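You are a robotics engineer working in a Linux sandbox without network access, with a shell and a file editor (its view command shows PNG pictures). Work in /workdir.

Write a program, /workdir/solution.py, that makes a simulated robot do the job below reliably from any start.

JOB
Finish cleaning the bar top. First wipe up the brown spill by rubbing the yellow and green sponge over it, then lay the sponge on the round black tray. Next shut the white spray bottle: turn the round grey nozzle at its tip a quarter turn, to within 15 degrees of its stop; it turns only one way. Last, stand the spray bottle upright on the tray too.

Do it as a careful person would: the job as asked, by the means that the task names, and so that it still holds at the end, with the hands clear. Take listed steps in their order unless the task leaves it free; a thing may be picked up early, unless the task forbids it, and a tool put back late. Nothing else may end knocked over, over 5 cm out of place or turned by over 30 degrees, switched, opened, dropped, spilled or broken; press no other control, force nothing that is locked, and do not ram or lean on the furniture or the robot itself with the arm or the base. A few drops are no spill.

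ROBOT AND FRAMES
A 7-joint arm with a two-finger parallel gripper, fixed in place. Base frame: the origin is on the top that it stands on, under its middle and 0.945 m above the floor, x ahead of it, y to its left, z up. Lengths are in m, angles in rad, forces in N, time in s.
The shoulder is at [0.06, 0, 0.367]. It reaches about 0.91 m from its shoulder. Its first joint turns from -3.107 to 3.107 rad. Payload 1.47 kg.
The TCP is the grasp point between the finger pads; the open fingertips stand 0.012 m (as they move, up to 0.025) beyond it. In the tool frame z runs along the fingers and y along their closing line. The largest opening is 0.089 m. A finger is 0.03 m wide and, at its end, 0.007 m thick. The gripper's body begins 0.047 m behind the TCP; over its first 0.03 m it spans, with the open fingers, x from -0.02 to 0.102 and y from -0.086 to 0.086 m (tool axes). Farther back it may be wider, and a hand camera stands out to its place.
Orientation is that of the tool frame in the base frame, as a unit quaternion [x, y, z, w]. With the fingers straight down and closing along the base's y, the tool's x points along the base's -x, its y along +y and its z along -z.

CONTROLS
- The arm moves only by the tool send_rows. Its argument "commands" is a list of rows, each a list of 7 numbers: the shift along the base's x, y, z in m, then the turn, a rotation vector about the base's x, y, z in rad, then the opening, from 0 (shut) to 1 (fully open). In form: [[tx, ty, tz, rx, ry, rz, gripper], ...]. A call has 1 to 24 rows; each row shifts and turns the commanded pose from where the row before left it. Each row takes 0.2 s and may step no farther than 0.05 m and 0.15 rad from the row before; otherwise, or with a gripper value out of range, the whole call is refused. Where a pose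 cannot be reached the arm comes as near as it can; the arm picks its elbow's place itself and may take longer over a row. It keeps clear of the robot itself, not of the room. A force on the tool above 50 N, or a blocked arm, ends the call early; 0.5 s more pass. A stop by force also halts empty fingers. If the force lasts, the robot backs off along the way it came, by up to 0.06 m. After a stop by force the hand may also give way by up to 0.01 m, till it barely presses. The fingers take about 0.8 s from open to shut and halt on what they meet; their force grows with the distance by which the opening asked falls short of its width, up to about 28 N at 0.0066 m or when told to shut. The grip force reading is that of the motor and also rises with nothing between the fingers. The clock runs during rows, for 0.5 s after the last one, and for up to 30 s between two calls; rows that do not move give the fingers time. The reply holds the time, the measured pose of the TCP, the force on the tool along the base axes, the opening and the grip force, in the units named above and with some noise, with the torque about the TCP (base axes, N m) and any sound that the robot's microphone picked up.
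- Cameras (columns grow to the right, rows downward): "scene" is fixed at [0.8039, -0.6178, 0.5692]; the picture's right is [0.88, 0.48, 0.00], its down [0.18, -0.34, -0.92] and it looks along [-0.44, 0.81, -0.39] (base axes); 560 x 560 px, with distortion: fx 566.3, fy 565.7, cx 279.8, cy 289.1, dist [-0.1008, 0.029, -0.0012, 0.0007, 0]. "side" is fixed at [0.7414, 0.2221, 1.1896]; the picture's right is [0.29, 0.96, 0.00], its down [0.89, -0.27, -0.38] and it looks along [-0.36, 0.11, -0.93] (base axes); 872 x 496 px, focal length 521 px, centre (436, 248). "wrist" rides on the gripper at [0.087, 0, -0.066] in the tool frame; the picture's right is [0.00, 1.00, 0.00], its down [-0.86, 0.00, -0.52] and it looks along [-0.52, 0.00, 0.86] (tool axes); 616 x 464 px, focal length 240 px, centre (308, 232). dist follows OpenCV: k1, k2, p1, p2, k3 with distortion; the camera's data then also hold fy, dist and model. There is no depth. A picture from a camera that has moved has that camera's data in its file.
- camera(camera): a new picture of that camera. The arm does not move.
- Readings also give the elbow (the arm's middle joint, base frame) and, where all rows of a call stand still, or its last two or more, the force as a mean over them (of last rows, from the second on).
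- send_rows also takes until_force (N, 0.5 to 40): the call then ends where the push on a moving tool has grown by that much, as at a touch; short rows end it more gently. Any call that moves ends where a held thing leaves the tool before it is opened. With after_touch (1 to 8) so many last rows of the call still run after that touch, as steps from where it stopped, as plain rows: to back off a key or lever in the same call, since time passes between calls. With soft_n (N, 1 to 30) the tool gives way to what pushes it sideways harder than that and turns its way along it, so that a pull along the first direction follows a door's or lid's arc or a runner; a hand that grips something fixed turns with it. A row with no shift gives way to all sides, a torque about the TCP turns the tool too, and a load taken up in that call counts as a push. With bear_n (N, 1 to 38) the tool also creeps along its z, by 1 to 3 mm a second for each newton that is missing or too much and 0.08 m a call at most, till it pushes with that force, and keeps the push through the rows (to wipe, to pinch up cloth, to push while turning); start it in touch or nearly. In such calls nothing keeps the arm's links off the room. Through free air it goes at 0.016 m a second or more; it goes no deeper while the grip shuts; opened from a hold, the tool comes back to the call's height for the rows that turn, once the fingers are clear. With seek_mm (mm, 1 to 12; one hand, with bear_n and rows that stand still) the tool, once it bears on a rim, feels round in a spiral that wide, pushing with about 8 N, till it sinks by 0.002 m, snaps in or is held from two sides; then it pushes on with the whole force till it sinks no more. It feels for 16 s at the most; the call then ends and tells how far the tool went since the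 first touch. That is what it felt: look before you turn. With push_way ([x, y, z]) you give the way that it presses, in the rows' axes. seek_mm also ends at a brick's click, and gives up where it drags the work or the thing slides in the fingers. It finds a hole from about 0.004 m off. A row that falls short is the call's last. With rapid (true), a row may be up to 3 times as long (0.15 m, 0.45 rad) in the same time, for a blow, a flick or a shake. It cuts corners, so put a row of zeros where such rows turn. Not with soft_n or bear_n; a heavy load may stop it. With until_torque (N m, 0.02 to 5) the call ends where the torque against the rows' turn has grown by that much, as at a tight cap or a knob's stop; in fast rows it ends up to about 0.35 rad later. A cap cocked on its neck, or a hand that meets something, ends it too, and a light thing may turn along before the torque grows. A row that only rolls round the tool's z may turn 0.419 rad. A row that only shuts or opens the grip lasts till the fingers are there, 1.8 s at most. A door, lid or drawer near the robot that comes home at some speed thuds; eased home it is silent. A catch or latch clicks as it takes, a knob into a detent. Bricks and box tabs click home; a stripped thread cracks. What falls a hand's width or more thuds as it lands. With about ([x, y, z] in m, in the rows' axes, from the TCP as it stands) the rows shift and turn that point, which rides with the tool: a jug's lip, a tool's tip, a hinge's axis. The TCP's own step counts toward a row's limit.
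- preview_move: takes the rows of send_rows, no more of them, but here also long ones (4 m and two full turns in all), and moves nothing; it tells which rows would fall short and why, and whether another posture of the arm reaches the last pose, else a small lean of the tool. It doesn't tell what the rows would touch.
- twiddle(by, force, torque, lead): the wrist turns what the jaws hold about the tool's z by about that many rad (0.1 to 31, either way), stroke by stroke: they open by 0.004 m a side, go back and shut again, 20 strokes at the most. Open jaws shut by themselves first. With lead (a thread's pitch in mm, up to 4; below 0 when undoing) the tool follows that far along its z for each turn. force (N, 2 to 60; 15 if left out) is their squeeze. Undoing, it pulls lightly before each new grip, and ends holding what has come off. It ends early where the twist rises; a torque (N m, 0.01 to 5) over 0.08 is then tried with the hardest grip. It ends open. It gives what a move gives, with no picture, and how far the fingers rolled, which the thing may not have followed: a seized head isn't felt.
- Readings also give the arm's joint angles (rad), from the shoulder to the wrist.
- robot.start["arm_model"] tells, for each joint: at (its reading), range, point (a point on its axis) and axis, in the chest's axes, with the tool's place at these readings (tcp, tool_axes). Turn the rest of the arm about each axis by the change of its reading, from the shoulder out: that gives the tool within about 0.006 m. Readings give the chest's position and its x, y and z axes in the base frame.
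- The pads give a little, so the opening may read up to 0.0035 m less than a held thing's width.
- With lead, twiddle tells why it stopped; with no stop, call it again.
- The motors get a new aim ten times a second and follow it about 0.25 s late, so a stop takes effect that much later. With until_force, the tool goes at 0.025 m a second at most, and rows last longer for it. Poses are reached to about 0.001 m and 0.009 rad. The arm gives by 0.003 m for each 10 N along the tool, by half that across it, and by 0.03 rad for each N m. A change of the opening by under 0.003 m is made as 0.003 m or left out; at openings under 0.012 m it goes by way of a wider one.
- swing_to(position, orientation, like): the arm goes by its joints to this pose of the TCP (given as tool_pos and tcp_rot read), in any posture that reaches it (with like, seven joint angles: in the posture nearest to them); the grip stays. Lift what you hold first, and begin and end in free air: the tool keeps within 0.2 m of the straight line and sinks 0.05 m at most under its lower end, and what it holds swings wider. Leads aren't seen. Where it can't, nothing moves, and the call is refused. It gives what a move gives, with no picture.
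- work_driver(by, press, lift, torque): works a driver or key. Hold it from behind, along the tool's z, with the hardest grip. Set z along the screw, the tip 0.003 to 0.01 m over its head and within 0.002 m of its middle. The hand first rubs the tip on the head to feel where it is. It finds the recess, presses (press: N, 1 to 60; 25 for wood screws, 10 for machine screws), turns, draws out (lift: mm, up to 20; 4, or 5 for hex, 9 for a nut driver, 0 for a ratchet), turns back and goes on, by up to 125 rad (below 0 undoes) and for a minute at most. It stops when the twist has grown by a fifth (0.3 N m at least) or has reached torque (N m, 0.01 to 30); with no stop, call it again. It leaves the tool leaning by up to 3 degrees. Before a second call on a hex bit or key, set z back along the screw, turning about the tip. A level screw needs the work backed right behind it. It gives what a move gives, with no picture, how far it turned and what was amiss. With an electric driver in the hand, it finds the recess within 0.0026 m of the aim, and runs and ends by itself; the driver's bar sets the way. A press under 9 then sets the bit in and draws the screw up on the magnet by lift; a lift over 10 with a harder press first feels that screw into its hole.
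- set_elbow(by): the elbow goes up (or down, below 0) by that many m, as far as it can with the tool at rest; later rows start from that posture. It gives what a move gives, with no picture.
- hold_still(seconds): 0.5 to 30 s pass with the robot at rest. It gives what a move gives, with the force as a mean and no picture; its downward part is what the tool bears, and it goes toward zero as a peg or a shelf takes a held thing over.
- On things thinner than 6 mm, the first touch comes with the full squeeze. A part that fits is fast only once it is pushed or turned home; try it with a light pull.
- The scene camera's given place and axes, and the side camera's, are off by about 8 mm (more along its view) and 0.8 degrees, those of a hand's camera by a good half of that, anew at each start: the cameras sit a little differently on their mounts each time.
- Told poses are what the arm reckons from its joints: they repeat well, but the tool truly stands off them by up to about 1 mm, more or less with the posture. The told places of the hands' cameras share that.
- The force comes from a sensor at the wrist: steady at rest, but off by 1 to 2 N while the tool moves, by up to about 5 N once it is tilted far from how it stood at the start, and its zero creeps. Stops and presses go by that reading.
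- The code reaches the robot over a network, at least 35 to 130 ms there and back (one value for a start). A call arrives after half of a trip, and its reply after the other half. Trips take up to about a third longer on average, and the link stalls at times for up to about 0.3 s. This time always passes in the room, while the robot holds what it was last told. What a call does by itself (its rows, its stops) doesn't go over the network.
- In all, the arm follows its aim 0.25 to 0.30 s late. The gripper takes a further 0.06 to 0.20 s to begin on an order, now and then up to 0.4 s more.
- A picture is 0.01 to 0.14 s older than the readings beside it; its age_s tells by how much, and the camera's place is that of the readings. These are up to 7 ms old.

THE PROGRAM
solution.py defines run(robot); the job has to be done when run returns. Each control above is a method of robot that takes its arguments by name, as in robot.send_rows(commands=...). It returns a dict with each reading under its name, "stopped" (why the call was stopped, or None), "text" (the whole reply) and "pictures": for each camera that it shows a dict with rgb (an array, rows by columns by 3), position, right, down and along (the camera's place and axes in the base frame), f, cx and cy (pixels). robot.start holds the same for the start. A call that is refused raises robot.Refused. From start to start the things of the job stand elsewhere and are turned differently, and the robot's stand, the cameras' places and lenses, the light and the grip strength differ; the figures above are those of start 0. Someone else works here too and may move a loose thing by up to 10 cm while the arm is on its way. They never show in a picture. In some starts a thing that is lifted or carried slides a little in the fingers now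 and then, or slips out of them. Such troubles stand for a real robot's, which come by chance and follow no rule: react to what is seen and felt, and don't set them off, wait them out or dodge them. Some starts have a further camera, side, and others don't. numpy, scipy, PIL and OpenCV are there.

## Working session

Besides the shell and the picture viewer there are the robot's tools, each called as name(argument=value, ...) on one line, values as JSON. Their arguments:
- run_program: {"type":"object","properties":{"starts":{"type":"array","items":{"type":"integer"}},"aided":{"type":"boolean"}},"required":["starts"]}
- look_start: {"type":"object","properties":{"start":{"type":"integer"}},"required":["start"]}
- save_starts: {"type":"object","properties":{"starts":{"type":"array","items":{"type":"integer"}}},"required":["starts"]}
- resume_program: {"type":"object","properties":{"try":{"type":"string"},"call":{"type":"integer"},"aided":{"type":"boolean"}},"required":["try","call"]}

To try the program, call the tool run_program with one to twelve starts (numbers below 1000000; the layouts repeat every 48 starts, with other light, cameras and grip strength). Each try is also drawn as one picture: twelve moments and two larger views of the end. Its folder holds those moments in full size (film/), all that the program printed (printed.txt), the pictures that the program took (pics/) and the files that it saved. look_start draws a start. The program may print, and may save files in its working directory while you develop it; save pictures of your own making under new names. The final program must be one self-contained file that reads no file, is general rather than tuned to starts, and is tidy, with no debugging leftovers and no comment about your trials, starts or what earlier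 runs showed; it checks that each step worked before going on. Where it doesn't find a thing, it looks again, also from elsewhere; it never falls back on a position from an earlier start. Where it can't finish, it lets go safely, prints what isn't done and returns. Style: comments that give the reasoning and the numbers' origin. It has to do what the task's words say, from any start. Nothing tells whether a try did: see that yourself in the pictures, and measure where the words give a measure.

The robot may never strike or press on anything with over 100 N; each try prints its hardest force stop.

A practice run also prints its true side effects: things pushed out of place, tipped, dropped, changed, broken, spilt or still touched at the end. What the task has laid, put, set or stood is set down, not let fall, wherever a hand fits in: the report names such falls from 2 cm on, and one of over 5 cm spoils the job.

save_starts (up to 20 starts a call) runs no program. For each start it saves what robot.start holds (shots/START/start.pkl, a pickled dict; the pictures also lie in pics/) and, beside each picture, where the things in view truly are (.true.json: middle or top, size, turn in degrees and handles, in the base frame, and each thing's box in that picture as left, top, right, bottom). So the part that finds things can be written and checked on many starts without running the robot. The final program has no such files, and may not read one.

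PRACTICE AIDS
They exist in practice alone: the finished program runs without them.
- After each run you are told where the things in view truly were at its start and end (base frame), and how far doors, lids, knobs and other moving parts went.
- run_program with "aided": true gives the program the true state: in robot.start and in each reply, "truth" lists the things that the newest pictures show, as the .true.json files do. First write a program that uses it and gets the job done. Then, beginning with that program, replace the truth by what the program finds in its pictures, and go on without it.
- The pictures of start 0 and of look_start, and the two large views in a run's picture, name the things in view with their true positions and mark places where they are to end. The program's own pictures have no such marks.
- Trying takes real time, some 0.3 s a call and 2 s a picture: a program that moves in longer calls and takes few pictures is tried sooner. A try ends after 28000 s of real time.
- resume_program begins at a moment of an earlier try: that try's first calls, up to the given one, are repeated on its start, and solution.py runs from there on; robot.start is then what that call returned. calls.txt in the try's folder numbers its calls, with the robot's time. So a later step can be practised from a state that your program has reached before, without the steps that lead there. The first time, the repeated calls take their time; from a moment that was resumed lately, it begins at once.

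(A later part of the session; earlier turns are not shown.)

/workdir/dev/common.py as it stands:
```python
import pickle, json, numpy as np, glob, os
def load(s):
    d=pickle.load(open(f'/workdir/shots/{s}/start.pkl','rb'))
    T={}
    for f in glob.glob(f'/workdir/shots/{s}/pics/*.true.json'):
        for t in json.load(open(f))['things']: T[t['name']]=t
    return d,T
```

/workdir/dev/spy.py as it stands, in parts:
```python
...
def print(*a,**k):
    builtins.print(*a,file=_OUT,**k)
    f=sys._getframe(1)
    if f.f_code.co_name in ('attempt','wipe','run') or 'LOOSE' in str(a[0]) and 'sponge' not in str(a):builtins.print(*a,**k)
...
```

```bash
cd /workdir; grep -n -B42 -A10 "TRUTH LOOSE" runs/025_start1013/spy.txt | cut -c1-230 | grep -v PIC | head -70; ls runs/025_start1013/film
```

```text
136-116 turn_nozzle<<genexpr><shut_nozzle send_rows t 197.8 [0.8191, -0.0939, 0.2719] F [-0.7, 1.5, -0.5] M [-0.2, -0.12, -0.11] gap 0.0417 0.0   
138-    match 0.71
139-119 turn_nozzle<<genexpr><shut_nozzle send_rows t 200.0 [0.8191, -0.0939, 0.2723] F [-0.8, 1.2, 0.1] M [-0.17, -0.1, -0.1] gap 0.0417 0.1   
140-120 turn_nozzle<<genexpr><shut_nozzle send_rows t 201.4 [0.8192, -0.0937, 0.2724] F [-1.6, 1.2, -0.1] M [-0.2, -0.13, -0.1] gap 0.0238 27.9   
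141-121 turn_nozzle<<genexpr><shut_nozzle send_rows t 205.5 [0.8124, -0.0966, 0.2633] F [-1.8, 1.1, 0.8] M [-0.19, -0.11, -0.36] gap 0.0238 27.5   
142-122 turn_nozzle<<genexpr><shut_nozzle send_rows t 207.0 [0.8129, -0.0953, 0.2629] F [-1.4, 2.3, 0.5] M [-0.14, -0.01, -0.36] gap 0.0417 0.0   
143-123 turn_nozzle<<genexpr><shut_nozzle send_rows t 208.8 [0.7653, -0.1069, 0.2762] F [-1.1, 2.2, 0.3] M [-0.12, -0.01, -0.33] gap 0.0417 0.0   
144-    plan look_from 360 (295, 0.055, array([-1.364,  0.741,  1.238,  2.054, -0.304,  0.115,  0.187])) 0.5s
145-124 look_from<study_bottle<read_nozzle swing_to t 210.8 [0.701, -0.0989, 0.3269] F [-1.2, 2.0, 0.1] M [-0.2, -0.11, -0.25] gap 0.0417 0.0 dq 0.002  
147-    find_bottle (array([ 0.812, -0.034,  0.   ]), 104.7, 'flat')
148-    plan look_from 360 (274, 0.055, array([-0.969,  0.542,  1.039,  1.727, -0.787,  0.614, -1.184])) 0.4s
149-127 look_from<study_bottle<read_nozzle swing_to t 215.9 [0.7338, -0.0626, 0.3665] F [-0.7, 1.4, 0.2] M [-0.18, -0.08, -0.1] gap 0.0417 0.1 dq 0.004  
151-    find_bottle (array([ 0.812, -0.034,  0.   ]), 104.2, 'flat')
152-    nozzle_scores (6, 1.17)
153-    plan look_from 192 (70, 0.055, array([-1.018,  0.496,  1.838,  1.938, -0.626,  1.059, -0.686])) 0.3s
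154-130 look_from<overview<see_tray swing_to t 220.8 [0.6529, 0.1427, 0.396] F [-0.9, 1.1, 0.0] M [-0.16, -0.11, -0.08] gap 0.0417 0.0 dq 0.007  
155-131 look_from<overview<see_tray swing_to t 222.2 [0.5051, 0.2915, 0.4202] F [-0.7, 0.9, -0.5] M [-0.12, -0.1, -0.04] gap 0.0417 0.1 dq 0.001  
157-    plan look_from 192 (85, 0.055, array([-1.163,  0.795,  1.638,  1.849, -0.358,  1.001, -0.312])) 0.2s
158-134 look_from<overview<see_tray swing_to t 225.0 [0.5932, 0.1595, 0.3996] F [-0.8, 0.2, -0.4] M [-0.02, -0.09, -0.07] gap 0.0417 0.1 dq 0.005  
160-    find_tray (array([0.602, 0.304, 0.   ]), 0.0, 'flat')
161-    find_sponge (array([0.56 , 0.365, 0.004]), 14.0, 'flat')
162-    plan look_from 360 (288, 0.055, array([-1.446,  0.954,  1.255,  2.091, -0.561,  0.005, -0.561])) 0.4s
163-137 look_from<study_bottle<stand_bottle swing_to t 229.2 [0.6938, -0.1139, 0.3077] F [-1.2, 1.9, 0.1] M [-0.18, -0.1, -0.28] gap 0.0417 0.1 dq 0.001  
164-138 look_from<study_bottle<stand_bottle hold_still t 230.3 [0.6939, -0.1136, 0.3077] F [-1.3, 2.1, 0.0] M [-0.19, -0.11, -0.3] gap 0.0417 0.0   
166-    find_bottle (array([ 0.812, -0.034,  0.   ]), 105.2, 'flat')
167-    plan look_from 360 (128, 0.055, array([-0.814,  0.904,  0.937,  1.16 , -0.169,  1.066,  0.561])) 0.4s
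168-140 look_from<study_bottle<stand_bottle swing_to t 233.3 [0.7472, -0.1331, 0.2832] F [-1.1, 1.2, -0.6] M [-0.13, -0.18, -0.14] gap 0.0417 0.1 dq 0.009  
169-141 look_from<study_bottle<stand_bottle swing_to t 235.0 [0.7631, -0.0937, 0.3353] F [-0.9, 1.0, -0.5] M [-0.09, -0.13, -0.1] gap 0.0417 0.2 dq 0.008  
170-142 look_from<study_bottle<stand_bottle hold_still t 236.1 [0.7632, -0.0939, 0.335] F [-1.0, 0.8, -0.5] M [-0.08, -0.15, -0.1] gap 0.0417 0.1   
172-    find_bottle (array([ 0.812, -0.033,  0.   ]), 104.9, 'flat')
173-    plan stand_bottle 1848 (118, 0.055, array([-0.672,  1.288,  0.751,  1.925, -0.254, -1.199, -0.686])) 3.1s
174-144 stand_bottle<attempt send_rows t 244.0 [0.7632, -0.0939, 0.335] F [-1.0, 0.7, -0.5] M [-0.07, -0.15, -0.09] gap 0.0577 0.0   
175-145 stand_bottle<attempt swing_to t 245.3 [0.7974, -0.0826, 0.3418] F [-1.0, 1.5, -0.3] M [-0.18, -0.14, -0.15] gap 0.0577 0.0 dq 0.006  
176-146 stand_bottle<attempt swing_to t 247.1 [0.8687, -0.0604, 0.3468] F [-1.1, 2.4, 0.0] M [-0.2, -0.1, -0.32] gap 0.0577 0.0 dq 0.001  
177-147 stand_bottle<attempt swing_to t 248.8 [0.846, -0.0593, 0.34] F [-1.3, 2.4, 0.4] M [-0.11, 0.0, -0.33] gap 0.0577 0.1 dq 0.004  
178:      TRUTH LOOSE spray bottle [0.812, -0.037, 0.135] -> [1.092, -0.107, -0.918] 91
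179-148 stand_bottle<attempt swing_to t 254.1 [0.7492, -0.0613, 0.3443] F [-1.7, 2.2, 0.4] M [0.02, 0.06, -0.24] gap 0.0577 0.0 dq 0.307  ['heard: thud, thud']
180-    like [-0.476  1.014  0.628  1.84  -0.007 -1.386 -0.711] got [ 0.922  0.817 -1.052  2.03  -2.768  0.96  -2.88 ]
181-149 stand_bottle<attempt swing_to t 256.3 [0.6739, -0.0396, 0.1272] F [-0.8, 1.3, 0.7] M [-0.08, -0.03, -0.06] gap 0.0577 0.0 dq 0.001  
182-150 stand_bottle<attempt swing_to t 258.2 [0.7167, 0.184, 0.2186] F [-0.8, 1.9, -0.2] M [-0.21, -0.12, -0.19] gap 0.0577 0.0 dq 0.003  
183-151 stand_bottle<attempt swing_to t 259.6 [0.7139, 0.1966, 0.1722] F [-1.3, 1.9, -0.6] M [-0.13, -0.15, -0.29] gap 0.0577 0.1 dq 0.002  
184-152 stand_bottle<attempt swing_to t 261.1 [0.724, 0.0586, 0.1769] F [-0.9, 3.0, 0.0] M [-0.1, -0.04, -0.44] gap 0.0577 0.2 dq 0.010  
185-153 stand_bottle<attempt swing_to t 262.9 [0.7318, -0.0319, 0.1874] F [-1.2, 2.6, 0.5] M [-0.09, 0.02, -0.37] gap 0.0577 0.1 dq 0.014  
186-154 stand_bottle<attempt send_rows t 264.6 [0.7305, -0.0347, 0.1874] F [-1.6, 2.6, 0.1] M [-0.09, -0.05, -0.36] gap 0.0577 0.1   
187-155 bottle_in_place<stand_bottle<attempt hold_still t 265.8 [0.7304, -0.0346, 0.1873] F [-1.5, 2.6, 0.2] M [-0.09, -0.04, -0.36] gap 0.0577 0.1   
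00_0s.png
01_24s.png
02_53s.png
03_97s.png
04_130s.png
05_164s.png
06_207s.png
07_261s.png
08_331s.png
09_464s.png
10_582s.png
11_703s.png
```

```bash
cd /workdir/dev; sed -n 60,232p p20_room.py
```

```text
# 0.02 m, so the hand's clearance counts for that much more.
HAND_BONUS = 0.02
ROOMY = 0.055                    # more clearance than this earns nothing
TIGHT = 0.022                    # less than this rules a plan out
MIN_SLACK = 0.16                 # nearer a limit, rows start to shift the elbow


class Trouble(Exception):
    """A step did not work; it may be tried again after a new look."""


class Stage(NamedTuple):
    """The state of the hand at one pose of a plan."""
    gap: float
    held: np.ndarray = np.zeros((0, 4))   # balls round a held thing, tool frame
    touch: str = ""                       # "bar" or "bottle": what fingers may touch
    carrying_bottle: bool = False


class Plan(NamedTuple):
    index: int                   # which of the candidate paths
    posture: np.ndarray          # at its first pose
    clearance: float


class Room:
    """What the arm must keep clear of, and plans that do so."""

    GRID_LOW, GRID_STEP = np.array([-0.3, -1.05, 0.0]), 0.01
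    GRID_SHAPE = (146, 211, 46)

    def __init__(self, arm):
        self.arm = arm
        self.clutter = None      # grid of distances, once the bar has been surveyed
        self.bottle = self.sponge = self.tray = None
        self.shunned = np.zeros((0, 7))     # postures that the arm could not get into
        self.random = np.random.default_rng(0)

    def clutter_distance(self, points):
        if self.clutter is None:
            return np.hypot(np.maximum(points[..., 2] - TALLEST, 0),
                            np.maximum(0.25 - level_distance(points, self.arm.shoulder), 0))
        cells = np.moveaxis((points - self.GRID_LOW) / self.GRID_STEP, -1, 0)
        above = np.maximum(cells[2] - self.GRID_SHAPE[2] + 1, 0) * self.GRID_STEP
        return ndimage.map_coordinates(self.clutter, cells, order=1, mode="nearest") + above

    def fixed_distance(self, points):
        """Distance to everything but the bar top, the bottle and the arm."""
        d = np.minimum(self.clutter_distance(points), box_distance(points, *PLATE))
        d = np.minimum(d, np.linalg.norm(points[..., :2] - POLE, axis=-1) - POLE_RADIUS)
        if self.tray is not None:
            off_rim = abs(level_distance(points, self.tray.place) - TRAY_RADIUS + 0.008) - 0.008
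            d = np.minimum(d, np.hypot(np.maximum(off_rim, 0),
                                       np.maximum(points[..., 2] - TRAY_RIM, 0)))
        return d

    def bottle_distance(self, points):
        own = self.bottle.to_own(points)
        return np.min([box_distance(own, *box) for box in BOTTLE_BOXES], 0)

    def sponge_distance(self, points):
        size = sponge_size(self.sponge.rest)
        return box_distance(self.sponge.to_own(points), size * [-0.5, -0.5, 0], size * [0.5, 0.5, 1])

    def clearance(self, q, stage):
        """The least clearance of arm, hand and load, for each posture."""
        centre, radius = self.arm.balls(q, np.vstack([hand_balls(stage.gap), stage.held]))
        d = self.fixed_distance(centre)
        upto = N_BODY if stage.touch == "bar" or stage.carrying_bottle else None
        d[..., :upto] = np.minimum(d[..., :upto], centre[..., :upto, 2])
        if self.bottle is not None and not stage.carrying_bottle:
            upto = N_BODY if stage.touch == "bottle" else None
            d[..., :upto] = np.minimum(d[..., :upto], self.bottle_distance(centre[..., :upto, :]))
        if self.sponge is not None and not stage.touch and not len(stage.held):
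            d = np.minimum(d, self.sponge_distance(centre))
        outer = centre[..., N_UPPER:, :]
        column = np.hypot(level_distance(outer, self.arm.shoulder),
                          np.maximum(outer[..., 2] - self.arm.shoulder[2], 0)) - COLUMN_RADIUS
        d[..., N_UPPER:] = np.minimum(d[..., N_UPPER:], column)
        d[..., N_LINK:] += HAND_BONUS
        # The upper arm against the wrist and all beyond it.
        first = N_LINK - len(LINK_BALLS[6])
        apart = np.linalg.norm(centre[..., first:, None, :] - centre[..., None, :N_UPPER, :], axis=-1)
        d[..., first:] = np.minimum(d[..., first:], (apart - radius[:N_UPPER]).min(-1))
        return (d - radius).min(-1)

    def plan(self, paths, stages, now, costs=0.0, start=None):
        """The best of several tool paths (lists of poses, one per stage) and
        the posture to begin it in, or None. Each is followed from many
        postures, or from `start` alone. Clearance counts most, then room in the
        joints, then nearness to the posture `now`; `costs` are in metres."""
        pos = np.array([[p for p, _ in path] for path in paths])
        rot = np.array([[r for _, r in path] for path in paths])
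        costs = costs + np.zeros(len(paths))
        least_slack, least_clear = (MIN_SLACK, TIGHT) if start is None else (MIN_SLACK / 2, TIGHT / 2)
        best, most = None, -np.inf
        for some in np.array_split(np.argsort(costs), len(paths) // 20 + 1):    # to keep the arrays small
            if start is None:
                first, index = self.arm.postures(pos[some, 0], rot[some, 0])
                index = some[index]
            else:
                first, index = np.tile(start, (len(some), 1)), some
            q, slack, clear = first, self.arm.slack(first), np.full(len(first), ROOMY)
            for k, stage in enumerate(stages):
                q, miss = self.arm.step(q, pos[index, k], rot[index, k])
                slack = np.minimum(slack, np.where(miss < 0.001, self.arm.slack(q), 0))
                clear = np.minimum(clear, self.clearance(q, stage))
                shunned = (abs(first[:, None] - self.shunned).max(-1) < 0.6).sum(1)
                merit = (clear + 0.04 * np.minimum(slack, 0.45) - costs[index]
                         - 0.003 * np.linalg.norm(first - now, axis=1) - 0.05 * shunned)
                # Merit can only fall along a path, so what is behind already is dropped.
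                kept = (slack > least_slack) & (clear > least_clear) & (merit > most)
                first, index, q, slack, clear, merit = (v[kept] for v in (first, index, q, slack, clear, merit))
                if not len(q):
                    break
            else:
                k = merit.argmax()
                best, most = Plan(index[k], first[k], clear[k]), merit[k]
        return best

    def route(self, start, goal, stage):
        """Postures between which the joints can move linearly in free air
        (two random trees, grown till they meet, then pulled straight)."""
        ends = np.array([start, goal])
        at_ends = self.clearance(ends, stage) - 0.004
        end_slack = min(0.08, self.arm.slack(ends).min() - 0.01)

        def last_free(a, b):
            """The share of the way from a to b that is free."""
            share = np.linspace(0, 1, int(abs(a - b).max() / 0.04) + 2)
            q = a + share[:, None] * (b - a)
            # Ask for 0.045 m, and for less only next to an end that has less.
            from_ends = np.linalg.norm(q[:, None] - ends, axis=-1)
            need = np.minimum(0.045, (at_ends + 0.025 * from_ends).min(1))
            bad = (self.clearance(q, stage) < need) | (self.arm.slack(q) < end_slack)
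            return share[max(bad.argmax() - 2, 0)] if bad.any() else 1.0

        trees = [[[start]], [[goal]]]            # each node is its way from the root
        way = [start, goal] if last_free(start, goal) == 1 else None
        for k in range(1500):
            if way:
                break
            aim = (start + self.random.random() * (goal - start)
                   + self.random.normal(size=7) * min(0.3 + k / 60, 1.5))
            aim = np.clip(aim, self.arm.low + 0.1, self.arm.high - 0.1)
            reached = []
            for tree in (trees[k % 2], trees[1 - k % 2]):
                node = min(tree, key=lambda n: np.abs(n[-1] - aim).sum())
                share = last_free(node[-1], aim)
                if share == 0:
                    break
                aim = node[-1] + share * (aim - node[-1])
                tree.append(node + [aim])
                reached.append(tree[-1])
            if len(reached) == 2 and share == 1:
                way = reached[k % 2] + reached[1 - k % 2][-2::-1]
        if not way:
            raise Trouble("no free way for the arm")
        for _ in range(60):
            if len(way) == 2:
                break
            i, j = sorted(self.random.choice(len(way) - 1, 2, replace=False))
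            a, b = (way[n] + self.random.choice([0, 0.5, 1]) * (way[n + 1] - way[n]) for n in (i, j))
            if last_free(a, b) == 1:
                way = way[:i + 1] + [a, b] + way[j + 1:]
                way = [q for n, q in enumerate(way) if n == 0 or abs(q - way[n - 1]).max() > 1e-9]
        kept = [0]
        while kept[-1] < len(way) - 1:
            kept.append(next(j for j in range(len(way) - 1, kept[-1], -1)
                             if j == kept[-1] + 1 or last_free(way[kept[-1]], way[j]) == 1))
        return [way[j] for j in kept[1:]]
```

```bash
cd /workdir/runs; grep -H -B1 "^    like" */spy.txt | grep -v "^--" | cut -c1-250 | sed 's/ F \[.*gap/ gap/' ; grep -H -B3 "was refused\|does not take" */spy.txt | cut -c1-200 | sed 's/ F \[.*gap/ gap/'
```

```text
016_start211/spy.txt-39 look_from<overview<map_room swing_to t 50.8 [0.351, 0.3306, 0.5165] gap 0.0888 0.2 dq 0.32  
016_start211/spy.txt:    like [ 1.364 -0.06  -0.404  1.558 -0.184  1.684  0.683] got [ 1.044 -0.052 -0.096  1.555 -0.169  1.684  0.668]
016_start211/spy.txt-40 look_from<overview<map_room swing_to t 52.8 [0.3174, 0.3568, 0.5156] gap 0.0888 0.0 dq 0.32  
016_start211/spy.txt:    like [ 1.428 -0.06  -0.322  1.573 -0.267  1.686  0.677] got [ 1.103 -0.059 -0.014  1.578 -0.25   1.676  0.663]
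017_start223/spy.txt-129 look_from<overview<see_tray swing_to t 233.4 [0.5203, 0.1722, 0.5143] gap 0.042 0.0 dq 0.163  
017_start223/spy.txt:    like [-0.557  1.467  2.507  1.661 -1.438  2.161 -0.81 ] got [-1.002  1.012  2.142  1.707 -0.923  1.63  -0.991]
017_start223/spy.txt-130 look_from<overview<see_tray swing_to t 234.5 [0.5202, 0.1725, 0.5143] gap 0.042 0.0 dq 0.162  
017_start223/spy.txt:    like [-0.557  1.467  2.507  1.661 -1.438  2.161 -0.81 ] got [-1.     1.014  2.142  1.707 -0.925  1.63  -0.991]
017_start223/spy.txt-131 look_from<overview<see_tray swing_to t 235.6 [0.5202, 0.1725, 0.5143] gap 0.042 0.0 dq 0.162  
017_start223/spy.txt:    like [-0.557  1.467  2.507  1.661 -1.438  2.161 -0.81 ] got [-1.     1.014  2.142  1.707 -0.925  1.63  -0.991]
017_start223/spy.txt-132 look_from<overview<see_tray swing_to t 236.7 [0.5202, 0.1725, 0.5143] gap 0.042 0.1 dq 0.162  
017_start223/spy.txt:    like [-0.557  1.467  2.507  1.661 -1.438  2.161 -0.81 ] got [-1.     1.014  2.142  1.707 -0.925  1.63  -0.991]
019_start25/spy.txt-45 look_from<overview<map_room swing_to t 66.3 [0.5077, 0.362, 0.4552] gap 0.0888 0.1 dq 0.002  
019_start25/spy.txt:    like [ 1.071 -0.021 -0.4    1.868  0.039  0.828 -0.562] got [ 0.702 -0.019 -0.033  1.868  0.052  0.831 -0.571]
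020_start1002/spy.txt-183 stand_bottle<attempt swing_to t 291.0 [0.2896, 0.378, 0.2734] gap 0.0577 0.0 dq 0.119 the force on the tool passed its limit at 76 N (the readings are from  ['stops so far: 1, the har
020_start1002/spy.txt:    like [-1.531 -1.162  2.829  1.149 -0.418  2.154  2.556] got [-1.459 -0.983  2.618  1.241 -0.401  2.098  2.093]
020_start1011/spy.txt-120 look_from<overview<see_tray swing_to t 191.5 [0.3721, -0.2929, 0.4874] gap 0.0421 0.0 dq 0.109  
020_start1011/spy.txt:    like [ 1.103 -1.413 -0.819  1.81  -0.937  1.868 -1.642] got [ 0.843 -1.098 -0.99   1.845 -0.642  1.606 -1.859]
020_start1017/spy.txt-178 stand_bottle<attempt swing_to t 293.8 [0.5347, -0.4944, 0.2303] gap 0.0576 0.0 dq 0.158  
020_start1017/spy.txt:    like [-1.654  1.241  0.707  1.619 -1.397 -0.679 -0.025] got [-1.011  1.086 -0.178  1.527 -0.979 -1.204  0.332]
021_start1003/spy.txt-188 look_from<overview<see_tray swing_to t 309.8 [0.5151, 0.1796, 0.5143] gap 0.058 0.1 dq 0.101  
021_start1003/spy.txt:    like [-1.613 -1.261  0.854  1.649  1.132  1.877  1.06 ] got [-1.363 -0.956  1.044  1.688  0.81   1.587  1.223]
021_start1003/spy.txt-189 look_from<overview<see_tray swing_to t 310.6 [0.515, 0.18, 0.5145] gap 0.058 0.1 dq 0.100  
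021_start1003/spy.txt:    like [-1.613 -1.261  0.854  1.649  1.132  1.877  1.06 ] got [-1.363 -0.958  1.044  1.686  0.808  1.587  1.223]
021_start1003/spy.txt-190 look_from<overview<see_tray swing_to t 311.4 [0.515, 0.18, 0.5145] gap 0.058 0.1 dq 0.100  
021_start1003/spy.txt:    like [-1.613 -1.261  0.854  1.649  1.132  1.877  1.06 ] got [-1.363 -0.958  1.044  1.686  0.808  1.587  1.223]
021_start1003/spy.txt-191 look_from<overview<see_tray swing_to t 312.1 [0.515, 0.1799, 0.5145] gap 0.058 0.1 dq 0.100  
021_start1003/spy.txt:    like [-1.613 -1.261  0.854  1.649  1.132  1.877  1.06 ] got [-1.363 -0.958  1.044  1.686  0.808  1.587  1.223]
021_start1003/spy.txt-409 look_from<overview<map_room swing_to t 665.5 [0.1992, 0.3782, 0.4722] gap 0.042 0.0 dq 0.004  
021_start1003/spy.txt:    like [ 0.661 -0.053  0.694  1.664 -0.226  1.772 -0.81 ] got [ 0.887 -0.042  0.478  1.658 -0.239  1.778 -0.798]
021_start1003/spy.txt-428 look_from<overview<<lambda> swing_to t 701.2 [0.4454, 0.1151, 0.3953] gap 0.042 0.1 dq 0.003  
021_start1003/spy.txt:    like [ 0.428 -0.043 -0.274  1.878  0.222  1.583  0.686] got [ 0.211 -0.042 -0.061  1.876  0.23   1.585  0.674]
021_start1004/spy.txt-216 look_from<overview<<lambda> swing_to t 356.2 [0.3064, 0.1283, 0.5246] gap 0.0415 0.1 dq 0.092  
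021_start1004/spy.txt:    like [-1.612 -1.367  0.478  1.863  0.813  2.457  1.558] got [-1.306 -1.206  0.572  1.913  0.724  2.236  1.805]
021_start1011/spy.txt-115 look_from<overview<see_tray swing_to t 188.3 [0.329, -0.1648, 0.4717] gap 0.0421 0.1 dq 0.071  
021_start1011/spy.txt:    like [ 1.276 -1.501 -0.5    2.283 -1.088  2.151 -1.932] got [ 1.059 -1.377 -0.548  2.304 -1.     1.951 -2.037]
021_start1011/spy.txt-116 look_from<overview<see_tray swing_to t 189.9 [0.3279, -0.1654, 0.4721] gap 0.0421 0.1 dq 0.086  
021_start1011/spy.txt:    like [ 1.276 -1.501 -0.5    2.283 -1.088  2.151 -1.932] got [ 1.012 -1.353 -0.552  2.309 -0.979  1.913 -2.063]
021_start1011/spy.txt-117 look_from<overview<see_tray swing_to t 190.8 [0.3278, -0.1655, 0.4725] gap 0.0421 0.0 dq 0.102  
021_start1011/spy.txt:    like [ 1.276 -1.501 -0.5    2.283 -1.088  2.151 -1.932] got [ 0.963 -1.323 -0.555  2.313 -0.956  1.871 -2.089]
021_start1011/spy.txt-118 look_from<overview<see_tray swing_to t 191.6 [0.3279, -0.1654, 0.4725] gap 0.0421 0.0 dq 0.115  
021_start1011/spy.txt:    like [ 1.276 -1.501 -0.5    2.283 -1.088  2.151 -1.932] got [ 0.922 -1.3   -0.559  2.318 -0.935  1.836 -2.112]
022_start1002/spy.txt-146 stand_bottle<attempt swing_to t 237.1 [0.292, 0.3808, 0.2727] gap 0.0577 0.1 dq 0.118 the force on the tool passed its limit at 60 N (the readings are from  ['stops so far: 1, the harde
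022_start1002/spy.txt:    like [-1.533 -1.165  2.829  1.143 -0.416  2.158  2.556] got [-1.45  -0.972  2.621  1.258 -0.419  2.073  2.155]
023_start229/spy.txt-125 look_from<overview<see_tray swing_to t 203.5 [0.4872, 0.0204, 0.4535] gap 0.0415 0.0 dq 0.122  
023_start229/spy.txt:    like [-1.441  1.528  2.238  2.052 -0.923  1.586 -2.057] got [-1.7    1.173  2.11   2.093 -0.595  1.307 -2.304]
023_start229/spy.txt-126 look_from<overview<see_tray swing_to t 204.4 [0.4871, 0.0216, 0.4533] gap 0.0415 0.0 dq 0.117  
023_start229/spy.txt:    like [-1.441  1.528  2.238  2.052 -0.923  1.586 -2.057] got [-1.688  1.19   2.114  2.093 -0.611  1.316 -2.288]
023_start229/spy.txt-127 look_from<overview<see_tray swing_to t 205.2 [0.4871, 0.0215, 0.4528] gap 0.0415 0.0 dq 0.112  
023_start229/spy.txt:    like [-1.441  1.528  2.238  2.052 -0.923  1.586 -2.057] got [-1.679  1.203  2.115  2.093 -0.625  1.325 -2.278]
023_start229/spy.txt-128 look_from<overview<see_tray swing_to t 206.1 [0.487, 0.0217, 0.453] gap 0.0415 0.1 dq 0.108  
023_start229/spy.txt:    like [-1.441  1.528  2.238  2.052 -0.923  1.586 -2.057] got [-1.67   1.216  2.119  2.091 -0.637  1.332 -2.269]
024_start239/spy.txt-195 look_from<overview<map_room swing_to t 304.3 [0.4414, 0.0803, 0.43] gap 0.0584 0.0 dq 0.003  
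024_start239/spy.txt:    like [-1.08  -0.047  0.623  2.82  -1.205 -1.419 -0.431] got [-0.843 -0.045  0.389  2.824 -1.203 -1.408 -0.433]
025_start1011/spy.txt-116 look_from<overview<see_tray swing_to t 191.7 [0.2534, -0.2988, 0.4528] gap 0.0421 0.0 dq 0.101  
025_start1011/spy.txt:    like [ 0.504 -1.56  -0.843  2.178 -0.754  1.639 -2.182] got [ 0.276 -1.288 -0.922  2.211 -0.522  1.438 -2.4  ]
025_start1011/spy.txt-117 look_from<overview<see_tray swing_to t 193.2 [0.2527, -0.2995, 0.4529] gap 0.0421 0.1 dq 0.101  
025_start1011/spy.txt:    like [ 0.504 -1.56  -0.843  2.178 -0.754  1.639 -2.182] got [ 0.274 -1.29  -0.922  2.21  -0.522  1.44  -2.402]
025_start1011/spy.txt-118 look_from<overview<see_tray swing_to t 194.0 [0.2527, -0.2994, 0.4529] gap 0.0421 0.1 dq 0.105  
025_start1011/spy.txt:    like [ 0.504 -1.56  -0.843  2.178 -0.754  1.639 -2.182] got [ 0.264 -1.278 -0.922  2.211 -0.511  1.433 -2.412]
025_start1011/spy.txt-119 look_from<overview<see_tray swing_to t 194.8 [0.2527, -0.2993, 0.4528] gap 0.0421 0.1 dq 0.105  
025_start1011/spy.txt:    like [ 0.504 -1.56  -0.843  2.178 -0.754  1.639 -2.182] got [ 0.264 -1.278 -0.922  2.211 -0.511  1.433 -2.412]
025_start1013/spy.txt-148 stand_bottle<attempt swing_to t 254.1 [0.7492, -0.0613, 0.3443] gap 0.0577 0.0 dq 0.307  ['heard: thud, thud']
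025_start1013/spy.txt:    like [-0.476  1.014  0.628  1.84  -0.007 -1.386 -0.711] got [ 0.922  0.817 -1.052  2.03  -2.768  0.96  -2.88 ]
025_start238/spy.txt-133 look_from<study_bottle<stand_bottle swing_to t 217.1 [0.3186, 0.3066, 0.3435] gap 0.0416 0.0 dq 0.001  
025_start238/spy.txt:    like [ 1.291  0.018 -0.073  2.055 -0.593  1.514  1.308] got [ 1.014  0.017  0.204  2.056 -0.6    1.517  1.312]
025_start239/spy.txt-165 look_from<overview<see_tray swing_to t 271.5 [0.5557, 0.2622, 0.4204] gap 0.0581 0.0 dq 0.004  
025_start239/spy.txt:    like [ 0.427  0.068  0.142  1.783 -0.259  1.041 -0.312] got [ 0.225  0.07   0.351  1.785 -0.281  1.042 -0.3  ]
016_start211/spy.txt-171 stand_bottle<attempt swing_to t 256.5 [0.3638, -0.2355, 0.4872] gap 0.0576 0.1 dq 0.12  
016_start211/spy.txt-172 stand_bottle<attempt swing_to t 258.2 [0.2798, 0.046, 0.337] gap 0.0576 0.1 dq 0.01  
016_start211/spy.txt-173 stand_bottle<attempt swing_to t 260.6 [0.1512, 0.1744, 0.1945] gap 0.0576 0.0 dq 0.05  
016_start211/spy.txt:stand_bottle: swing_to was refused: it found no way there; nothing moved
--
017_start223/spy.txt-    like [-0.557  1.467  2.507  1.661 -1.438  2.161 -0.81 ] got [-1.     1.014  2.142  1.707 -0.925  1.63  -0.991]
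017_start223/spy.txt-132 look_from<overview<see_tray swing_to t 236.7 [0.5202, 0.1725, 0.5143] gap 0.042 0.1 dq 0.162  
017_start223/spy.txt-    like [-0.557  1.467  2.507  1.661 -1.438  2.161 -0.81 ] got [-1.     1.014  2.142  1.707 -0.925  1.63  -0.991]
017_start223/spy.txt:stand_bottle: the arm does not take the planned posture
--
020_start1013/spy.txt-      TRUTH LOOSE spray bottle [0.505, 0.083, 0.266] -> [0.536, 0.094, 0.215] 17
020_start1013/spy.txt-229 look_from<overview<map_room PIC 39 rss 501 peak 530
020_start1013/spy.txt-    plan look_from 192 (65, 0.055, array([-0.177,  0.34 ,  1.108,  1.738, -0.94 ,  1.147,  0.935])) 0.2s
020_start1013/spy.txt:stand_bottle: swing_to was refused: it found no way there; nothing moved
--
021_start1002/spy.txt-186 look_from<overview<<lambda> swing_to t 297.9 [0.4077, 0.155, 0.4839] gap 0.0416 0.1 dq 0.057  
021_start1002/spy.txt-187 look_from<overview<<lambda> swing_to t 298.7 [0.4077, 0.155, 0.4839] gap 0.0416 0.1 dq 0.057  
021_start1002/spy.txt-188 look_from<overview<<lambda> swing_to t 299.5 [0.4077, 0.155, 0.4839] gap 0.0416 0.0 dq 0.057  
021_start1002/spy.txt:stand_bottle: the arm does not take the planned posture
--
021_start1003/spy.txt-    like [-1.613 -1.261  0.854  1.649  1.132  1.877  1.06 ] got [-1.363 -0.958  1.044  1.686  0.808  1.587  1.223]
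021_start1003/spy.txt-191 look_from<overview<see_tray swing_to t 312.1 [0.515, 0.1799, 0.5145] gap 0.058 0.1 dq 0.100  
021_start1003/spy.txt-    like [-1.613 -1.261  0.854  1.649  1.132  1.877  1.06 ] got [-1.363 -0.958  1.044  1.686  0.808  1.587  1.223]
021_start1003/spy.txt:stand_bottle: the arm does not take the planned posture
--
021_start1004/spy.txt-215 look_from<overview<<lambda> swing_to t 354.9 [0.374, 0.1261, 0.4739] gap 0.0415 0.1 dq 0.010  
021_start1004/spy.txt-216 look_from<overview<<lambda> swing_to t 356.2 [0.3064, 0.1283, 0.5246] gap 0.0415 0.1 dq 0.092  
021_start1004/spy.txt-    like [-1.612 -1.367  0.478  1.863  0.813  2.457  1.558] got [-1.306 -1.206  0.572  1.913  0.724  2.236  1.805]
021_start1004/spy.txt:stand_bottle: swing_to was refused: it found no way there; nothing moved
--
021_start1011/spy.txt-    like [ 1.276 -1.501 -0.5    2.283 -1.088  2.151 -1.932] got [ 0.963 -1.323 -0.555  2.313 -0.956  1.871 -2.089]
021_start1011/spy.txt-118 look_from<overview<see_tray swing_to t 191.6 [0.3279, -0.1654, 0.4725] gap 0.0421 0.0 dq 0.115  
021_start1011/spy.txt-    like [ 1.276 -1.501 -0.5    2.283 -1.088  2.151 -1.932] got [ 0.922 -1.3   -0.559  2.318 -0.935  1.836 -2.112]
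021_start1011/spy.txt:stand_bottle: the arm does not take the planned posture
--
023_start229/spy.txt-    like [-1.441  1.528  2.238  2.052 -0.923  1.586 -2.057] got [-1.679  1.203  2.115  2.093 -0.625  1.325 -2.278]
023_start229/spy.txt-128 look_from<overview<see_tray swing_to t 206.1 [0.487, 0.0217, 0.453] gap 0.0415 0.1 dq 0.108  
023_start229/spy.txt-    like [-1.441  1.528  2.238  2.052 -0.923  1.586 -2.057] got [-1.67   1.216  2.119  2.091 -0.637  1.332 -2.269]
023_start229/spy.txt:stand_bottle: the arm does not take the planned posture
--
023_start232/spy.txt-141 stand_bottle<attempt swing_to t 228.0 [0.2229, 0.2037, 0.3398] gap 0.0577 0.0 dq 0.028  
023_start232/spy.txt-142 stand_bottle<attempt swing_to t 229.2 [0.3098, 0.0809, 0.4163] gap 0.0577 0.1 dq 0.024  
023_start232/spy.txt-143 stand_bottle<attempt swing_to t 230.4 [0.3329, 0.159, 0.329] gap 0.0577 0.2 dq 0.036  
023_start232/spy.txt:stand_bottle: swing_to was refused: it found no way there; nothing moved
--
025_start1011/spy.txt-    like [ 0.504 -1.56  -0.843  2.178 -0.754  1.639 -2.182] got [ 0.264 -1.278 -0.922  2.211 -0.511  1.433 -2.412]
025_start1011/spy.txt-119 look_from<overview<see_tray swing_to t 194.8 [0.2527, -0.2993, 0.4528] gap 0.0421 0.1 dq 0.105  
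025_start1011/spy.txt-    like [ 0.504 -1.56  -0.843  2.178 -0.754  1.639 -2.182] got [ 0.264 -1.278 -0.922  2.211 -0.511  1.433 -2.412]
025_start1011/spy.txt:stand_bottle: the arm does not take the planned posture
--
025_start239/spy.txt-149 stand_bottle<attempt swing_to t 241.5 [0.446, 0.3636, 0.3471] gap 0.0581 0.0 dq 0.005  
025_start239/spy.txt-150 stand_bottle<attempt swing_to t 243.4 [0.3645, 0.3221, 0.2545] gap 0.0581 0.1 dq 0.002  
025_start239/spy.txt-151 stand_bottle<attempt swing_to t 244.4 [0.3202, 0.3056, 0.222] gap 0.0581 0.0 dq 0.001  
025_start239/spy.txt:stand_bottle: swing_to was refused: it found no way there; nothing moved
```

```bash
cd /workdir/dev; cat p10_arm.py; python - <<'E'
import common
S,_=common.load(0);print(S['arm_model'])
E
```

```text
# ---------------------------------------------------------------- geometry

EX, EY, EZ = np.eye(3)
LEVEL = EX + EY                  # a factor that drops the height


def unit(v):
    v = np.asarray(v, float)
    return v / np.linalg.norm(v, axis=-1, keepdims=True)


def heading(angle):
    """Level unit vector at this angle from the base's x."""
    angle = np.asarray(angle, float)
    return np.stack([np.cos(angle), np.sin(angle), 0 * angle], -1)


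def turn(axis, angle):
    """Rotation matrices about one axis, for one angle or an array of them."""
    x, y, z = unit(axis)
    k = np.array([[0, -z, y], [z, 0, -x], [-y, x, 0]])
    angle = np.asarray(angle, float)[..., None, None]
    return np.eye(3) + np.sin(angle) * k + (1 - np.cos(angle)) * (k @ k)


def tool_frame(along, closing):
    """Tool orientation from the fingers' direction and their closing line."""
    z = unit(along)
    y = unit(closing - z * (z @ closing))
    return np.column_stack([np.cross(y, z), y, z])


def apply(rot, v):
    return (rot @ np.asarray(v)[..., None])[..., 0]


def transposed(rot):
    return np.swapaxes(rot, -1, -2)


def wrap(angle, period=2 * np.pi):
    return (angle + period / 2) % period - period / 2


# ---------------------------------------------------------------- the arm

# robot.start["arm_model"] turned back to all readings zero: the arm then points
# straight up and its joints turn about z, y, z, y, z, y, z.
UPPER_ARM = np.array([0.0525, 0, 0.293])     # shoulder to elbow
FOREARM = np.array([-0.0775, 0, 0.3425])     # elbow to wrist
WRIST_TO_TCP = np.array([-0.076, 0, 0.2467])
TOOL_AT_ZERO = np.diag([-1.0, -1.0, 1.0])
STRETCHED = 0.40                             # joint 4 with the elbow straight

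# Balls (x, y, z, radius) round each link's outline as the fixed cameras see it,
# from the shoulder (links 2, 3), the elbow (4) or the wrist (5, 6).
LINK_BALLS = {
    2: [(0, .075, 0, .058), (0, .075, .06, .056), (0, .075, .115, .056), (0, 0, .115, .052)],
    3: [(0, 0, .17, .052), (0, 0, .225, .052), (.02, .015, .27, .056), (.0525, .025, .293, .056)],
    4: [(0, -.075, 0, .056), (0, -.025, 0, .054), (-.04, -.075, .042, .054),
        (-.0775, -.07, .085, .052), (-.0775, -.015, .09, .054), (-.0775, 0, .14, .05)],
    5: [(0, 0, -.16, .05), (0, -.025, -.115, .048), (0, -.05, -.075, .046),
        (0, -.058, -.04, .044), (0, -.052, 0, .048)],
    6: [(0, .02, 0, .052), (-.04, .012, 0, .052), (-.076, 0, 0, .05), (-.076, 0, .045, .047),
        (-.076, 0, .09, .044)],
}
# The gripper's body and its camera, in the tool frame.
BODY_BALLS = [(0, .018, -.115, .04), (0, -.018, -.115, .04), (0, .025, -.078, .03),
              (0, -.025, -.078, .03), (.05, 0, -.105, .022),
              (.087, .008, -.076, .024), (.087, -.008, -.076, .024)]
MAX_GAP = 0.089
FINGER_WIDTH = 0.03


def fingertip(gap):
    """How far the tips stand beyond the TCP: each finger rides on a 0.055 m
    link, which gives the stated 0.012 m when open and 0.025 m near shut."""
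    return np.sqrt(0.055 ** 2 - (0.0355 - (MAX_GAP - gap) / 2) ** 2) - 0.030


def hand_balls(gap):
    """Balls round the hand, in the tool frame, at this opening."""
    tip = fingertip(gap)
    balls = list(BODY_BALLS)
    for side in (-1, 1):
        balls += [(x, side * (gap / 2 + .004), tip - back, .007)
                  for x in (-.009, .009) for back in (.006, .02, .034)]
        balls += [(0, side * (gap / 2 + .014), tip - .048, .018),
                  (0, side * (gap / 2 + .024), tip - .066, .02),
                  (0, side * (gap / 4 + .04), -.08, .02)]
    return np.array(balls)


class Arm:
    """Kinematics, for whole arrays of postures at once."""

    def __init__(self, start):
        self.shoulder = np.array(start["chest position"]) + start["arm_model"]["point"][1]
        self.low, self.high = np.array(start["arm_model"]["range"]).T

    def links(self, q):
        """Each link's orientation, a point on each joint's axis, and the TCP."""
        rots = [turn(EZ, q[..., 0])]
        for i in range(1, 7):
            rots.append(rots[-1] @ turn(EY if i % 2 else EZ, q[..., i]))
        shoulder = self.shoulder + 0 * q[..., :3]
        elbow = shoulder + rots[2] @ UPPER_ARM
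        wrist = elbow + rots[3] @ FOREARM
        tcp = wrist + rots[5] @ WRIST_TO_TCP
        return rots, [shoulder, shoulder, shoulder, elbow, wrist, wrist, tcp]

    def pose(self, q):
        rots, points = self.links(np.asarray(q, float))
        return points[6], rots[6] @ TOOL_AT_ZERO

    def balls(self, q, hand):
        """Centres and radii of all balls: the links' first, then those of `hand`."""
        rots, points = self.links(q)
        parts = [(rots[k - 1], points[k - 1], np.array(b)) for k, b in LINK_BALLS.items()]
        parts.append((rots[6] @ TOOL_AT_ZERO, points[6], hand))
        centres = [p[..., None, :] + b[:, :3] @ transposed(r) for r, p, b in parts]
        return np.concatenate(centres, -2), np.concatenate([b[:, 3] for _, _, b in parts])

    def slack(self, q):
        """Angle left to the nearest joint limit or to the straight elbow."""
        return np.minimum(np.minimum(q - self.low, self.high - q).min(-1), q[..., 3] - STRETCHED)

    def postures(self, pos, rot, count=48):
        """Postures for each of the poses, and the index of the pose of each.
        Joint 7 is sampled. It fixes the wrist, whose distance fixes joint 4;
        the elbow then swings round till axes 5 and 6 are square."""
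        pos, rot = np.reshape(pos, (-1, 3)), np.reshape(rot, (-1, 3, 3))
        index = np.repeat(np.arange(len(pos)), count)
        q7 = np.tile(np.linspace(self.low[6], self.high[6], count + 2)[1:-1], len(pos))
        r6 = rot[index] @ TOOL_AT_ZERO @ turn(EZ, -q7)
        reach = pos[index] - r6 @ WRIST_TO_TCP - self.shoulder
        a, b = np.linalg.norm(UPPER_ARM), np.linalg.norm(FOREARM)
        cosine = ((reach ** 2).sum(1) - a * a - b * b) / (2 * a * b)
        index, q7, r6, reach, cosine = (v[abs(cosine) < 1] for v in (index, q7, r6, reach, cosine))
        q4 = STRETCHED + np.arccos(cosine)
        bend = turn(EY, q4)
        own = unit(UPPER_ARM + bend @ FOREARM)
        own_up = np.cross(own, EY)
        line, axis5, axis6 = unit(reach), bend[:, :, 2], r6[:, :, 1]
        lean = (axis6 * line).sum(1)
        across = unit(axis6 - lean[:, None] * line)
        swing = -(axis5 * own).sum(1) * lean / ((axis5 * own_up).sum(1) * np.sqrt(1 - lean ** 2))
        found = []
        for side in (-1, 1):
            rest = side * np.sqrt(np.maximum(0, 1 - swing ** 2))
            up = swing[:, None] * across + rest[:, None] * np.cross(line, across)
            r3 = (np.stack([line, np.cross(up, line), up], -1)
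                  @ np.stack([own, EY + 0 * own, own_up], -2))
            m = transposed(r3 @ bend) @ r6
            q5, q6 = np.arctan2(-m[:, 0, 1], m[:, 1, 1]), np.arctan2(-m[:, 2, 0], m[:, 2, 2])
            for s in (-1, 1):
                found.append(np.column_stack([
                    np.arctan2(s * r3[:, 1, 2], s * r3[:, 0, 2]),
                    s * np.arccos(np.clip(r3[:, 2, 2], -1, 1)),
                    np.arctan2(s * r3[:, 2, 1], -s * r3[:, 2, 0]), q4, q5, q6, q7]))
        q, index = np.concatenate(found), np.tile(index, 4)
        good = np.tile(abs(swing) < 1, 4) & (self.slack(q) > 0)
        return q[good], index[good]

    def step(self, q, pos, rot, rounds=3):
        """Go on to a nearby pose with the least joint motion, as rows do.
        Gives the new postures and how far each falls short."""
        for last in [False] * rounds + [True]:
            rots, points = self.links(q)
            m = rot @ transposed(rots[6] @ TOOL_AT_ZERO)
            spin = np.stack([m[..., 2, 1] - m[..., 1, 2], m[..., 0, 2] - m[..., 2, 0],
                             m[..., 1, 0] - m[..., 0, 1]], -1) / 2
            miss = np.concatenate([pos - points[6], 0.3 * spin], -1)
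            if last:
                return q, np.linalg.norm(miss, axis=-1)
            axes = np.stack([r[..., 1 if i % 2 else 2] for i, r in enumerate(rots)], -2)
            levers = points[6][..., None, :] - np.stack(points, -2)
            jac = np.concatenate([np.cross(axes, levers), 0.3 * axes], -1)
            gram = transposed(jac) @ jac + 2e-5 * np.eye(6)
            q = q + np.clip((jac @ np.linalg.solve(gram, miss[..., None]))[..., 0], -0.4, 0.4)
{'at': [1.16187, -0.20333, 0.1405, 2.03959, 0.02932, 1.30411, -1.84743], 'range': [[-3.05433, 3.05433], [-2.02458, 2.05949], [-3.05433, 3.05433], [-0.05236, 3.15905], [-3.05433, 3.05433], [-1.65806, 3.10669], [-3.05433, 3.05433]], 'point': [[0.06, 0.0, 0.0], [0.06, 0.0, 0.0], [0.0365, -0.0543, 0.287], [0.05, -0.0046, 0.2975], [0.1444, 0.3332, 0.2817], [0.1444, 0.3332, 0.2817], [0.1654, 0.4062, 0.1847]], 'axis': [[0.0, 0.0, 1.0], [-0.9175, 0.3977, 0.0], [-0.0803, -0.1852, 0.9794], [-0.963, 0.2679, -0.0283], [0.2657, 0.9271, -0.2642], [-0.9613, 0.2755, 0.0], [-0.0002, -0.0007, -1.0]], 'slides': [False, False, False, False, False, False, False], 'tcp': [0.1653, 0.4061, 0.0349], 'tool_axes': [[-1.0, 0.0025, 0.0002], [0.0025, 1.0, -0.0007], [-0.0002, -0.0007, -1.0]]}
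```

```bash
cd /workdir/runs; for d in 016_start211 020_start1013 021_start1004 023_start232 025_start239; do echo == $d; grep -B14 "was refused" $d/spy.txt | cut -c1-200 | sed 's/ F \[.*gap/ gap/' | grep -v "PIC\|find_\|hold_still"; done; grep -B8 -A6 "like \[-1.654" 020_start1017/spy.txt | cut -c1-200 | sed 's/ F \[.*gap/ gap/'; sed -n 140,150p 025_start1013/calls.txt
```

```text
== 016_start211
    plan look_from 360 (333, 0.055, array([-0.71 ,  1.025,  2.304,  2.351, -1.038,  1.712, -1.309])) 0.5s
165 look_from<study_bottle<stand_bottle swing_to t 242.4 [0.3174, 0.285, 0.3471] gap 0.0416 0.1 dq 0.00  
166 look_from<study_bottle<stand_bottle swing_to t 243.7 [0.2749, 0.2913, 0.3853] gap 0.0416 0.0 dq 0.00  
    plan stand_bottle 1848 (1542, 0.033, array([-1.856, -1.438,  1.899,  2.723,  2.165,  2.762, -2.805])) 3.2s
169 stand_bottle<attempt send_rows t 251.6 [0.2751, 0.2914, 0.3851] gap 0.0576 0.1   
170 stand_bottle<attempt swing_to t 254.3 [0.4383, 0.0307, 0.4018] gap 0.0576 0.0 dq 0.03  
171 stand_bottle<attempt swing_to t 256.5 [0.3638, -0.2355, 0.4872] gap 0.0576 0.1 dq 0.12  
172 stand_bottle<attempt swing_to t 258.2 [0.2798, 0.046, 0.337] gap 0.0576 0.1 dq 0.01  
173 stand_bottle<attempt swing_to t 260.6 [0.1512, 0.1744, 0.1945] gap 0.0576 0.0 dq 0.05  
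stand_bottle: swing_to was refused: it found no way there; nothing moved
== 020_start1013
      TRUTH LOOSE spray bottle [0.688, 0.263, 0.141] -> [0.685, 0.271, 0.141] 19
221 leave_neck<let_go<attempt send_rows t 365.3 [0.6716, 0.2798, 0.1868] gap 0.0585 0.7   
      TRUTH LOOSE spray bottle [0.685, 0.271, 0.141] -> [0.665, 0.254, 0.143] 18
222 leave_neck<let_go<attempt send_rows t 367.6 [0.649, 0.2578, 0.1855] gap 0.0585 0.9   
      TRUTH LOOSE spray bottle [0.664, 0.254, 0.143] -> [0.635, 0.223, 0.14] 26
225 leave_neck<let_go<attempt send_rows t 371.4 [0.6169, 0.2329, 0.188] gap 0.0581 0.2   
    plan look_from 192 (24, 0.055, array([-0.83 ,  0.111,  0.554,  2.554, -1.412, -0.809,  0.561])) 0.2s
      TRUTH LOOSE spray bottle [0.635, 0.223, 0.14] -> [0.571, 0.14, 0.246] 24
226 look_from<overview<map_room swing_to t 373.2 [0.5772, 0.1851, 0.3003] gap 0.0581 0.5 dq 0.003  
      TRUTH LOOSE spray bottle [0.571, 0.14, 0.246] -> [0.505, 0.083, 0.266] 17
227 look_from<overview<map_room swing_to t 374.7 [0.5046, 0.1127, 0.3158] gap 0.0577 0.1 dq 0.006  
      TRUTH LOOSE spray bottle [0.505, 0.083, 0.266] -> [0.536, 0.094, 0.215] 17
    plan look_from 192 (65, 0.055, array([-0.177,  0.34 ,  1.108,  1.738, -0.94 ,  1.147,  0.935])) 0.2s
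stand_bottle: swing_to was refused: it found no way there; nothing moved
== 021_start1004
205 look_from<overview<<lambda> swing_to t 341.4 [0.475, 0.1243, 0.5144] gap 0.0415 0.1 dq 0.003  
    plan look_from 192 (184, 0.055, array([-2.074, -0.505,  1.919,  1.08 ,  0.414,  2.171,  1.808])) 0.6s
208 look_from<overview<<lambda> swing_to t 347.3 [0.4812, 0.1413, 0.5145] gap 0.0415 0.0 dq 0.008  
    plan look_from 192 (53, 0.055, array([-1.651, -0.784,  1.986,  1.139,  0.252,  2.008,  1.683])) 0.8s
211 look_from<overview<<lambda> swing_to t 350.4 [0.4283, 0.3167, 0.4001] gap 0.0415 0.0 dq 0.010  
    plan look_from 192 (171, 0.055, array([-1.612, -1.367,  0.478,  1.863,  0.813,  2.457,  1.558])) 0.7s
214 look_from<overview<<lambda> swing_to t 353.6 [0.4244, 0.1874, 0.4204] gap 0.0415 0.1 dq 0.001  
215 look_from<overview<<lambda> swing_to t 354.9 [0.374, 0.1261, 0.4739] gap 0.0415 0.1 dq 0.010  
216 look_from<overview<<lambda> swing_to t 356.2 [0.3064, 0.1283, 0.5246] gap 0.0415 0.1 dq 0.092  
    like [-1.612 -1.367  0.478  1.863  0.813  2.457  1.558] got [-1.306 -1.206  0.572  1.913  0.724  2.236  1.805]
stand_bottle: swing_to was refused: it found no way there; nothing moved
== 023_start232
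    plan look_from 360 (338, 0.055, array([ 0.144,  0.186,  1.329,  1.903, -0.651,  1.59 , -2.306])) 0.6s
135 look_from<study_bottle<stand_bottle swing_to t 213.0 [0.335, 0.3374, 0.3395] gap 0.0417 0.0 dq 0.002  
136 look_from<study_bottle<stand_bottle swing_to t 214.2 [0.2536, 0.3874, 0.3647] gap 0.0417 0.0 dq 0.003  
    plan stand_bottle 1848 (626, 0.029, array([-1.738, -1.282,  1.931,  2.798,  2.177,  2.614, -2.805])) 5.5s
139 stand_bottle<attempt send_rows t 224.2 [0.2529, 0.3891, 0.3659] gap 0.0577 0.0   
140 stand_bottle<attempt swing_to t 226.3 [0.2122, 0.1817, 0.3208] gap 0.0577 0.0 dq 0.002  
141 stand_bottle<attempt swing_to t 228.0 [0.2229, 0.2037, 0.3398] gap 0.0577 0.0 dq 0.028  
142 stand_bottle<attempt swing_to t 229.2 [0.3098, 0.0809, 0.4163] gap 0.0577 0.1 dq 0.024  
143 stand_bottle<attempt swing_to t 230.4 [0.3329, 0.159, 0.329] gap 0.0577 0.2 dq 0.036  
stand_bottle: swing_to was refused: it found no way there; nothing moved
== 025_start239
140 look_from<study_bottle<stand_bottle swing_to t 221.6 [0.2945, 0.294, 0.3484] gap 0.042 0.0 dq 0.002  
141 look_from<study_bottle<stand_bottle swing_to t 222.9 [0.3457, 0.326, 0.2912] gap 0.042 0.1 dq 0.010  
142 look_from<study_bottle<stand_bottle swing_to t 224.6 [0.3722, 0.373, 0.311] gap 0.042 0.1 dq 0.004  
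143 look_from<study_bottle<stand_bottle swing_to t 225.7 [0.2916, 0.4069, 0.3356] gap 0.042 0.0 dq 0.004  
    plan stand_bottle 1848 (1526, 0.024, array([-0.985,  0.681,  1.053,  2.957,  1.893,  0.942,  2.805])) 4.4s
146 stand_bottle<attempt send_rows t 235.4 [0.2915, 0.4069, 0.3355] gap 0.0581 0.0   
147 stand_bottle<attempt swing_to t 237.6 [0.2244, 0.4026, 0.3586] gap 0.0581 0.1 dq 0.005  
148 stand_bottle<attempt swing_to t 239.5 [0.2877, 0.4268, 0.4064] gap 0.0581 0.0 dq 0.007  
149 stand_bottle<attempt swing_to t 241.5 [0.446, 0.3636, 0.3471] gap 0.0581 0.0 dq 0.005  
150 stand_bottle<attempt swing_to t 243.4 [0.3645, 0.3221, 0.2545] gap 0.0581 0.1 dq 0.002  
151 stand_bottle<attempt swing_to t 244.4 [0.3202, 0.3056, 0.222] gap 0.0581 0.0 dq 0.001  
stand_bottle: swing_to was refused: it found no way there; nothing moved
174 look_from<study_bottle<stand_bottle swing_to t 283.2 [0.5105, -0.5055, 0.297] gap 0.0416 0.1 dq 0.002  
175 look_from<study_bottle<stand_bottle hold_still t 284.3 [0.5108, -0.5055, 0.2966] gap 0.0416 0.0   
176 look_from<study_bottle<stand_bottle PIC 37 rss 449 peak 480
    find_bottle (array([ 0.6  , -0.542,  0.   ]), 72.2, 'flat')
FAULT ('tray2', 0.05, 0.06, 0)
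    plan stand_bottle 1848 (122, 0.055, array([-1.703,  1.437,  0.781,  1.577, -1.301, -0.679, -0.062])) 3.4s
177 stand_bottle<attempt send_rows t 291.4 [0.5108, -0.5055, 0.2967] gap 0.0576 0.0   
178 stand_bottle<attempt swing_to t 293.8 [0.5347, -0.4944, 0.2303] gap 0.0576 0.0 dq 0.158  
    like [-1.654  1.241  0.707  1.619 -1.397 -0.679 -0.025] got [-1.011  1.086 -0.178  1.527 -0.979 -1.204  0.332]
179 stand_bottle<attempt swing_to t 295.2 [0.5275, -0.4869, 0.1443] gap 0.0576 0.1 dq 0.004  
180 stand_bottle<attempt swing_to t 296.6 [0.5229, -0.5181, 0.1878] gap 0.0576 0.0 dq 0.009  
181 stand_bottle<attempt send_rows t 297.5 [0.5236, -0.5164, 0.1873] gap 0.0576 0.0   
182 bottle_in_place<stand_bottle<attempt hold_still t 298.6 [0.5235, -0.5165, 0.1873] gap 0.0576 0.1   
183 bottle_in_place<stand_bottle<attempt PIC 38 rss 455 peak 480
    match 0.72
140 233.3 s swing_to
141 235.0 s swing_to
142 236.1 s hold_still
143 236.2 s camera
144 244.0 s send_rows
145 245.3 s swing_to
146 247.1 s swing_to
147 248.8 s swing_to
148 254.1 s swing_to
149 256.3 s swing_to
150 258.2 s swing_to
```

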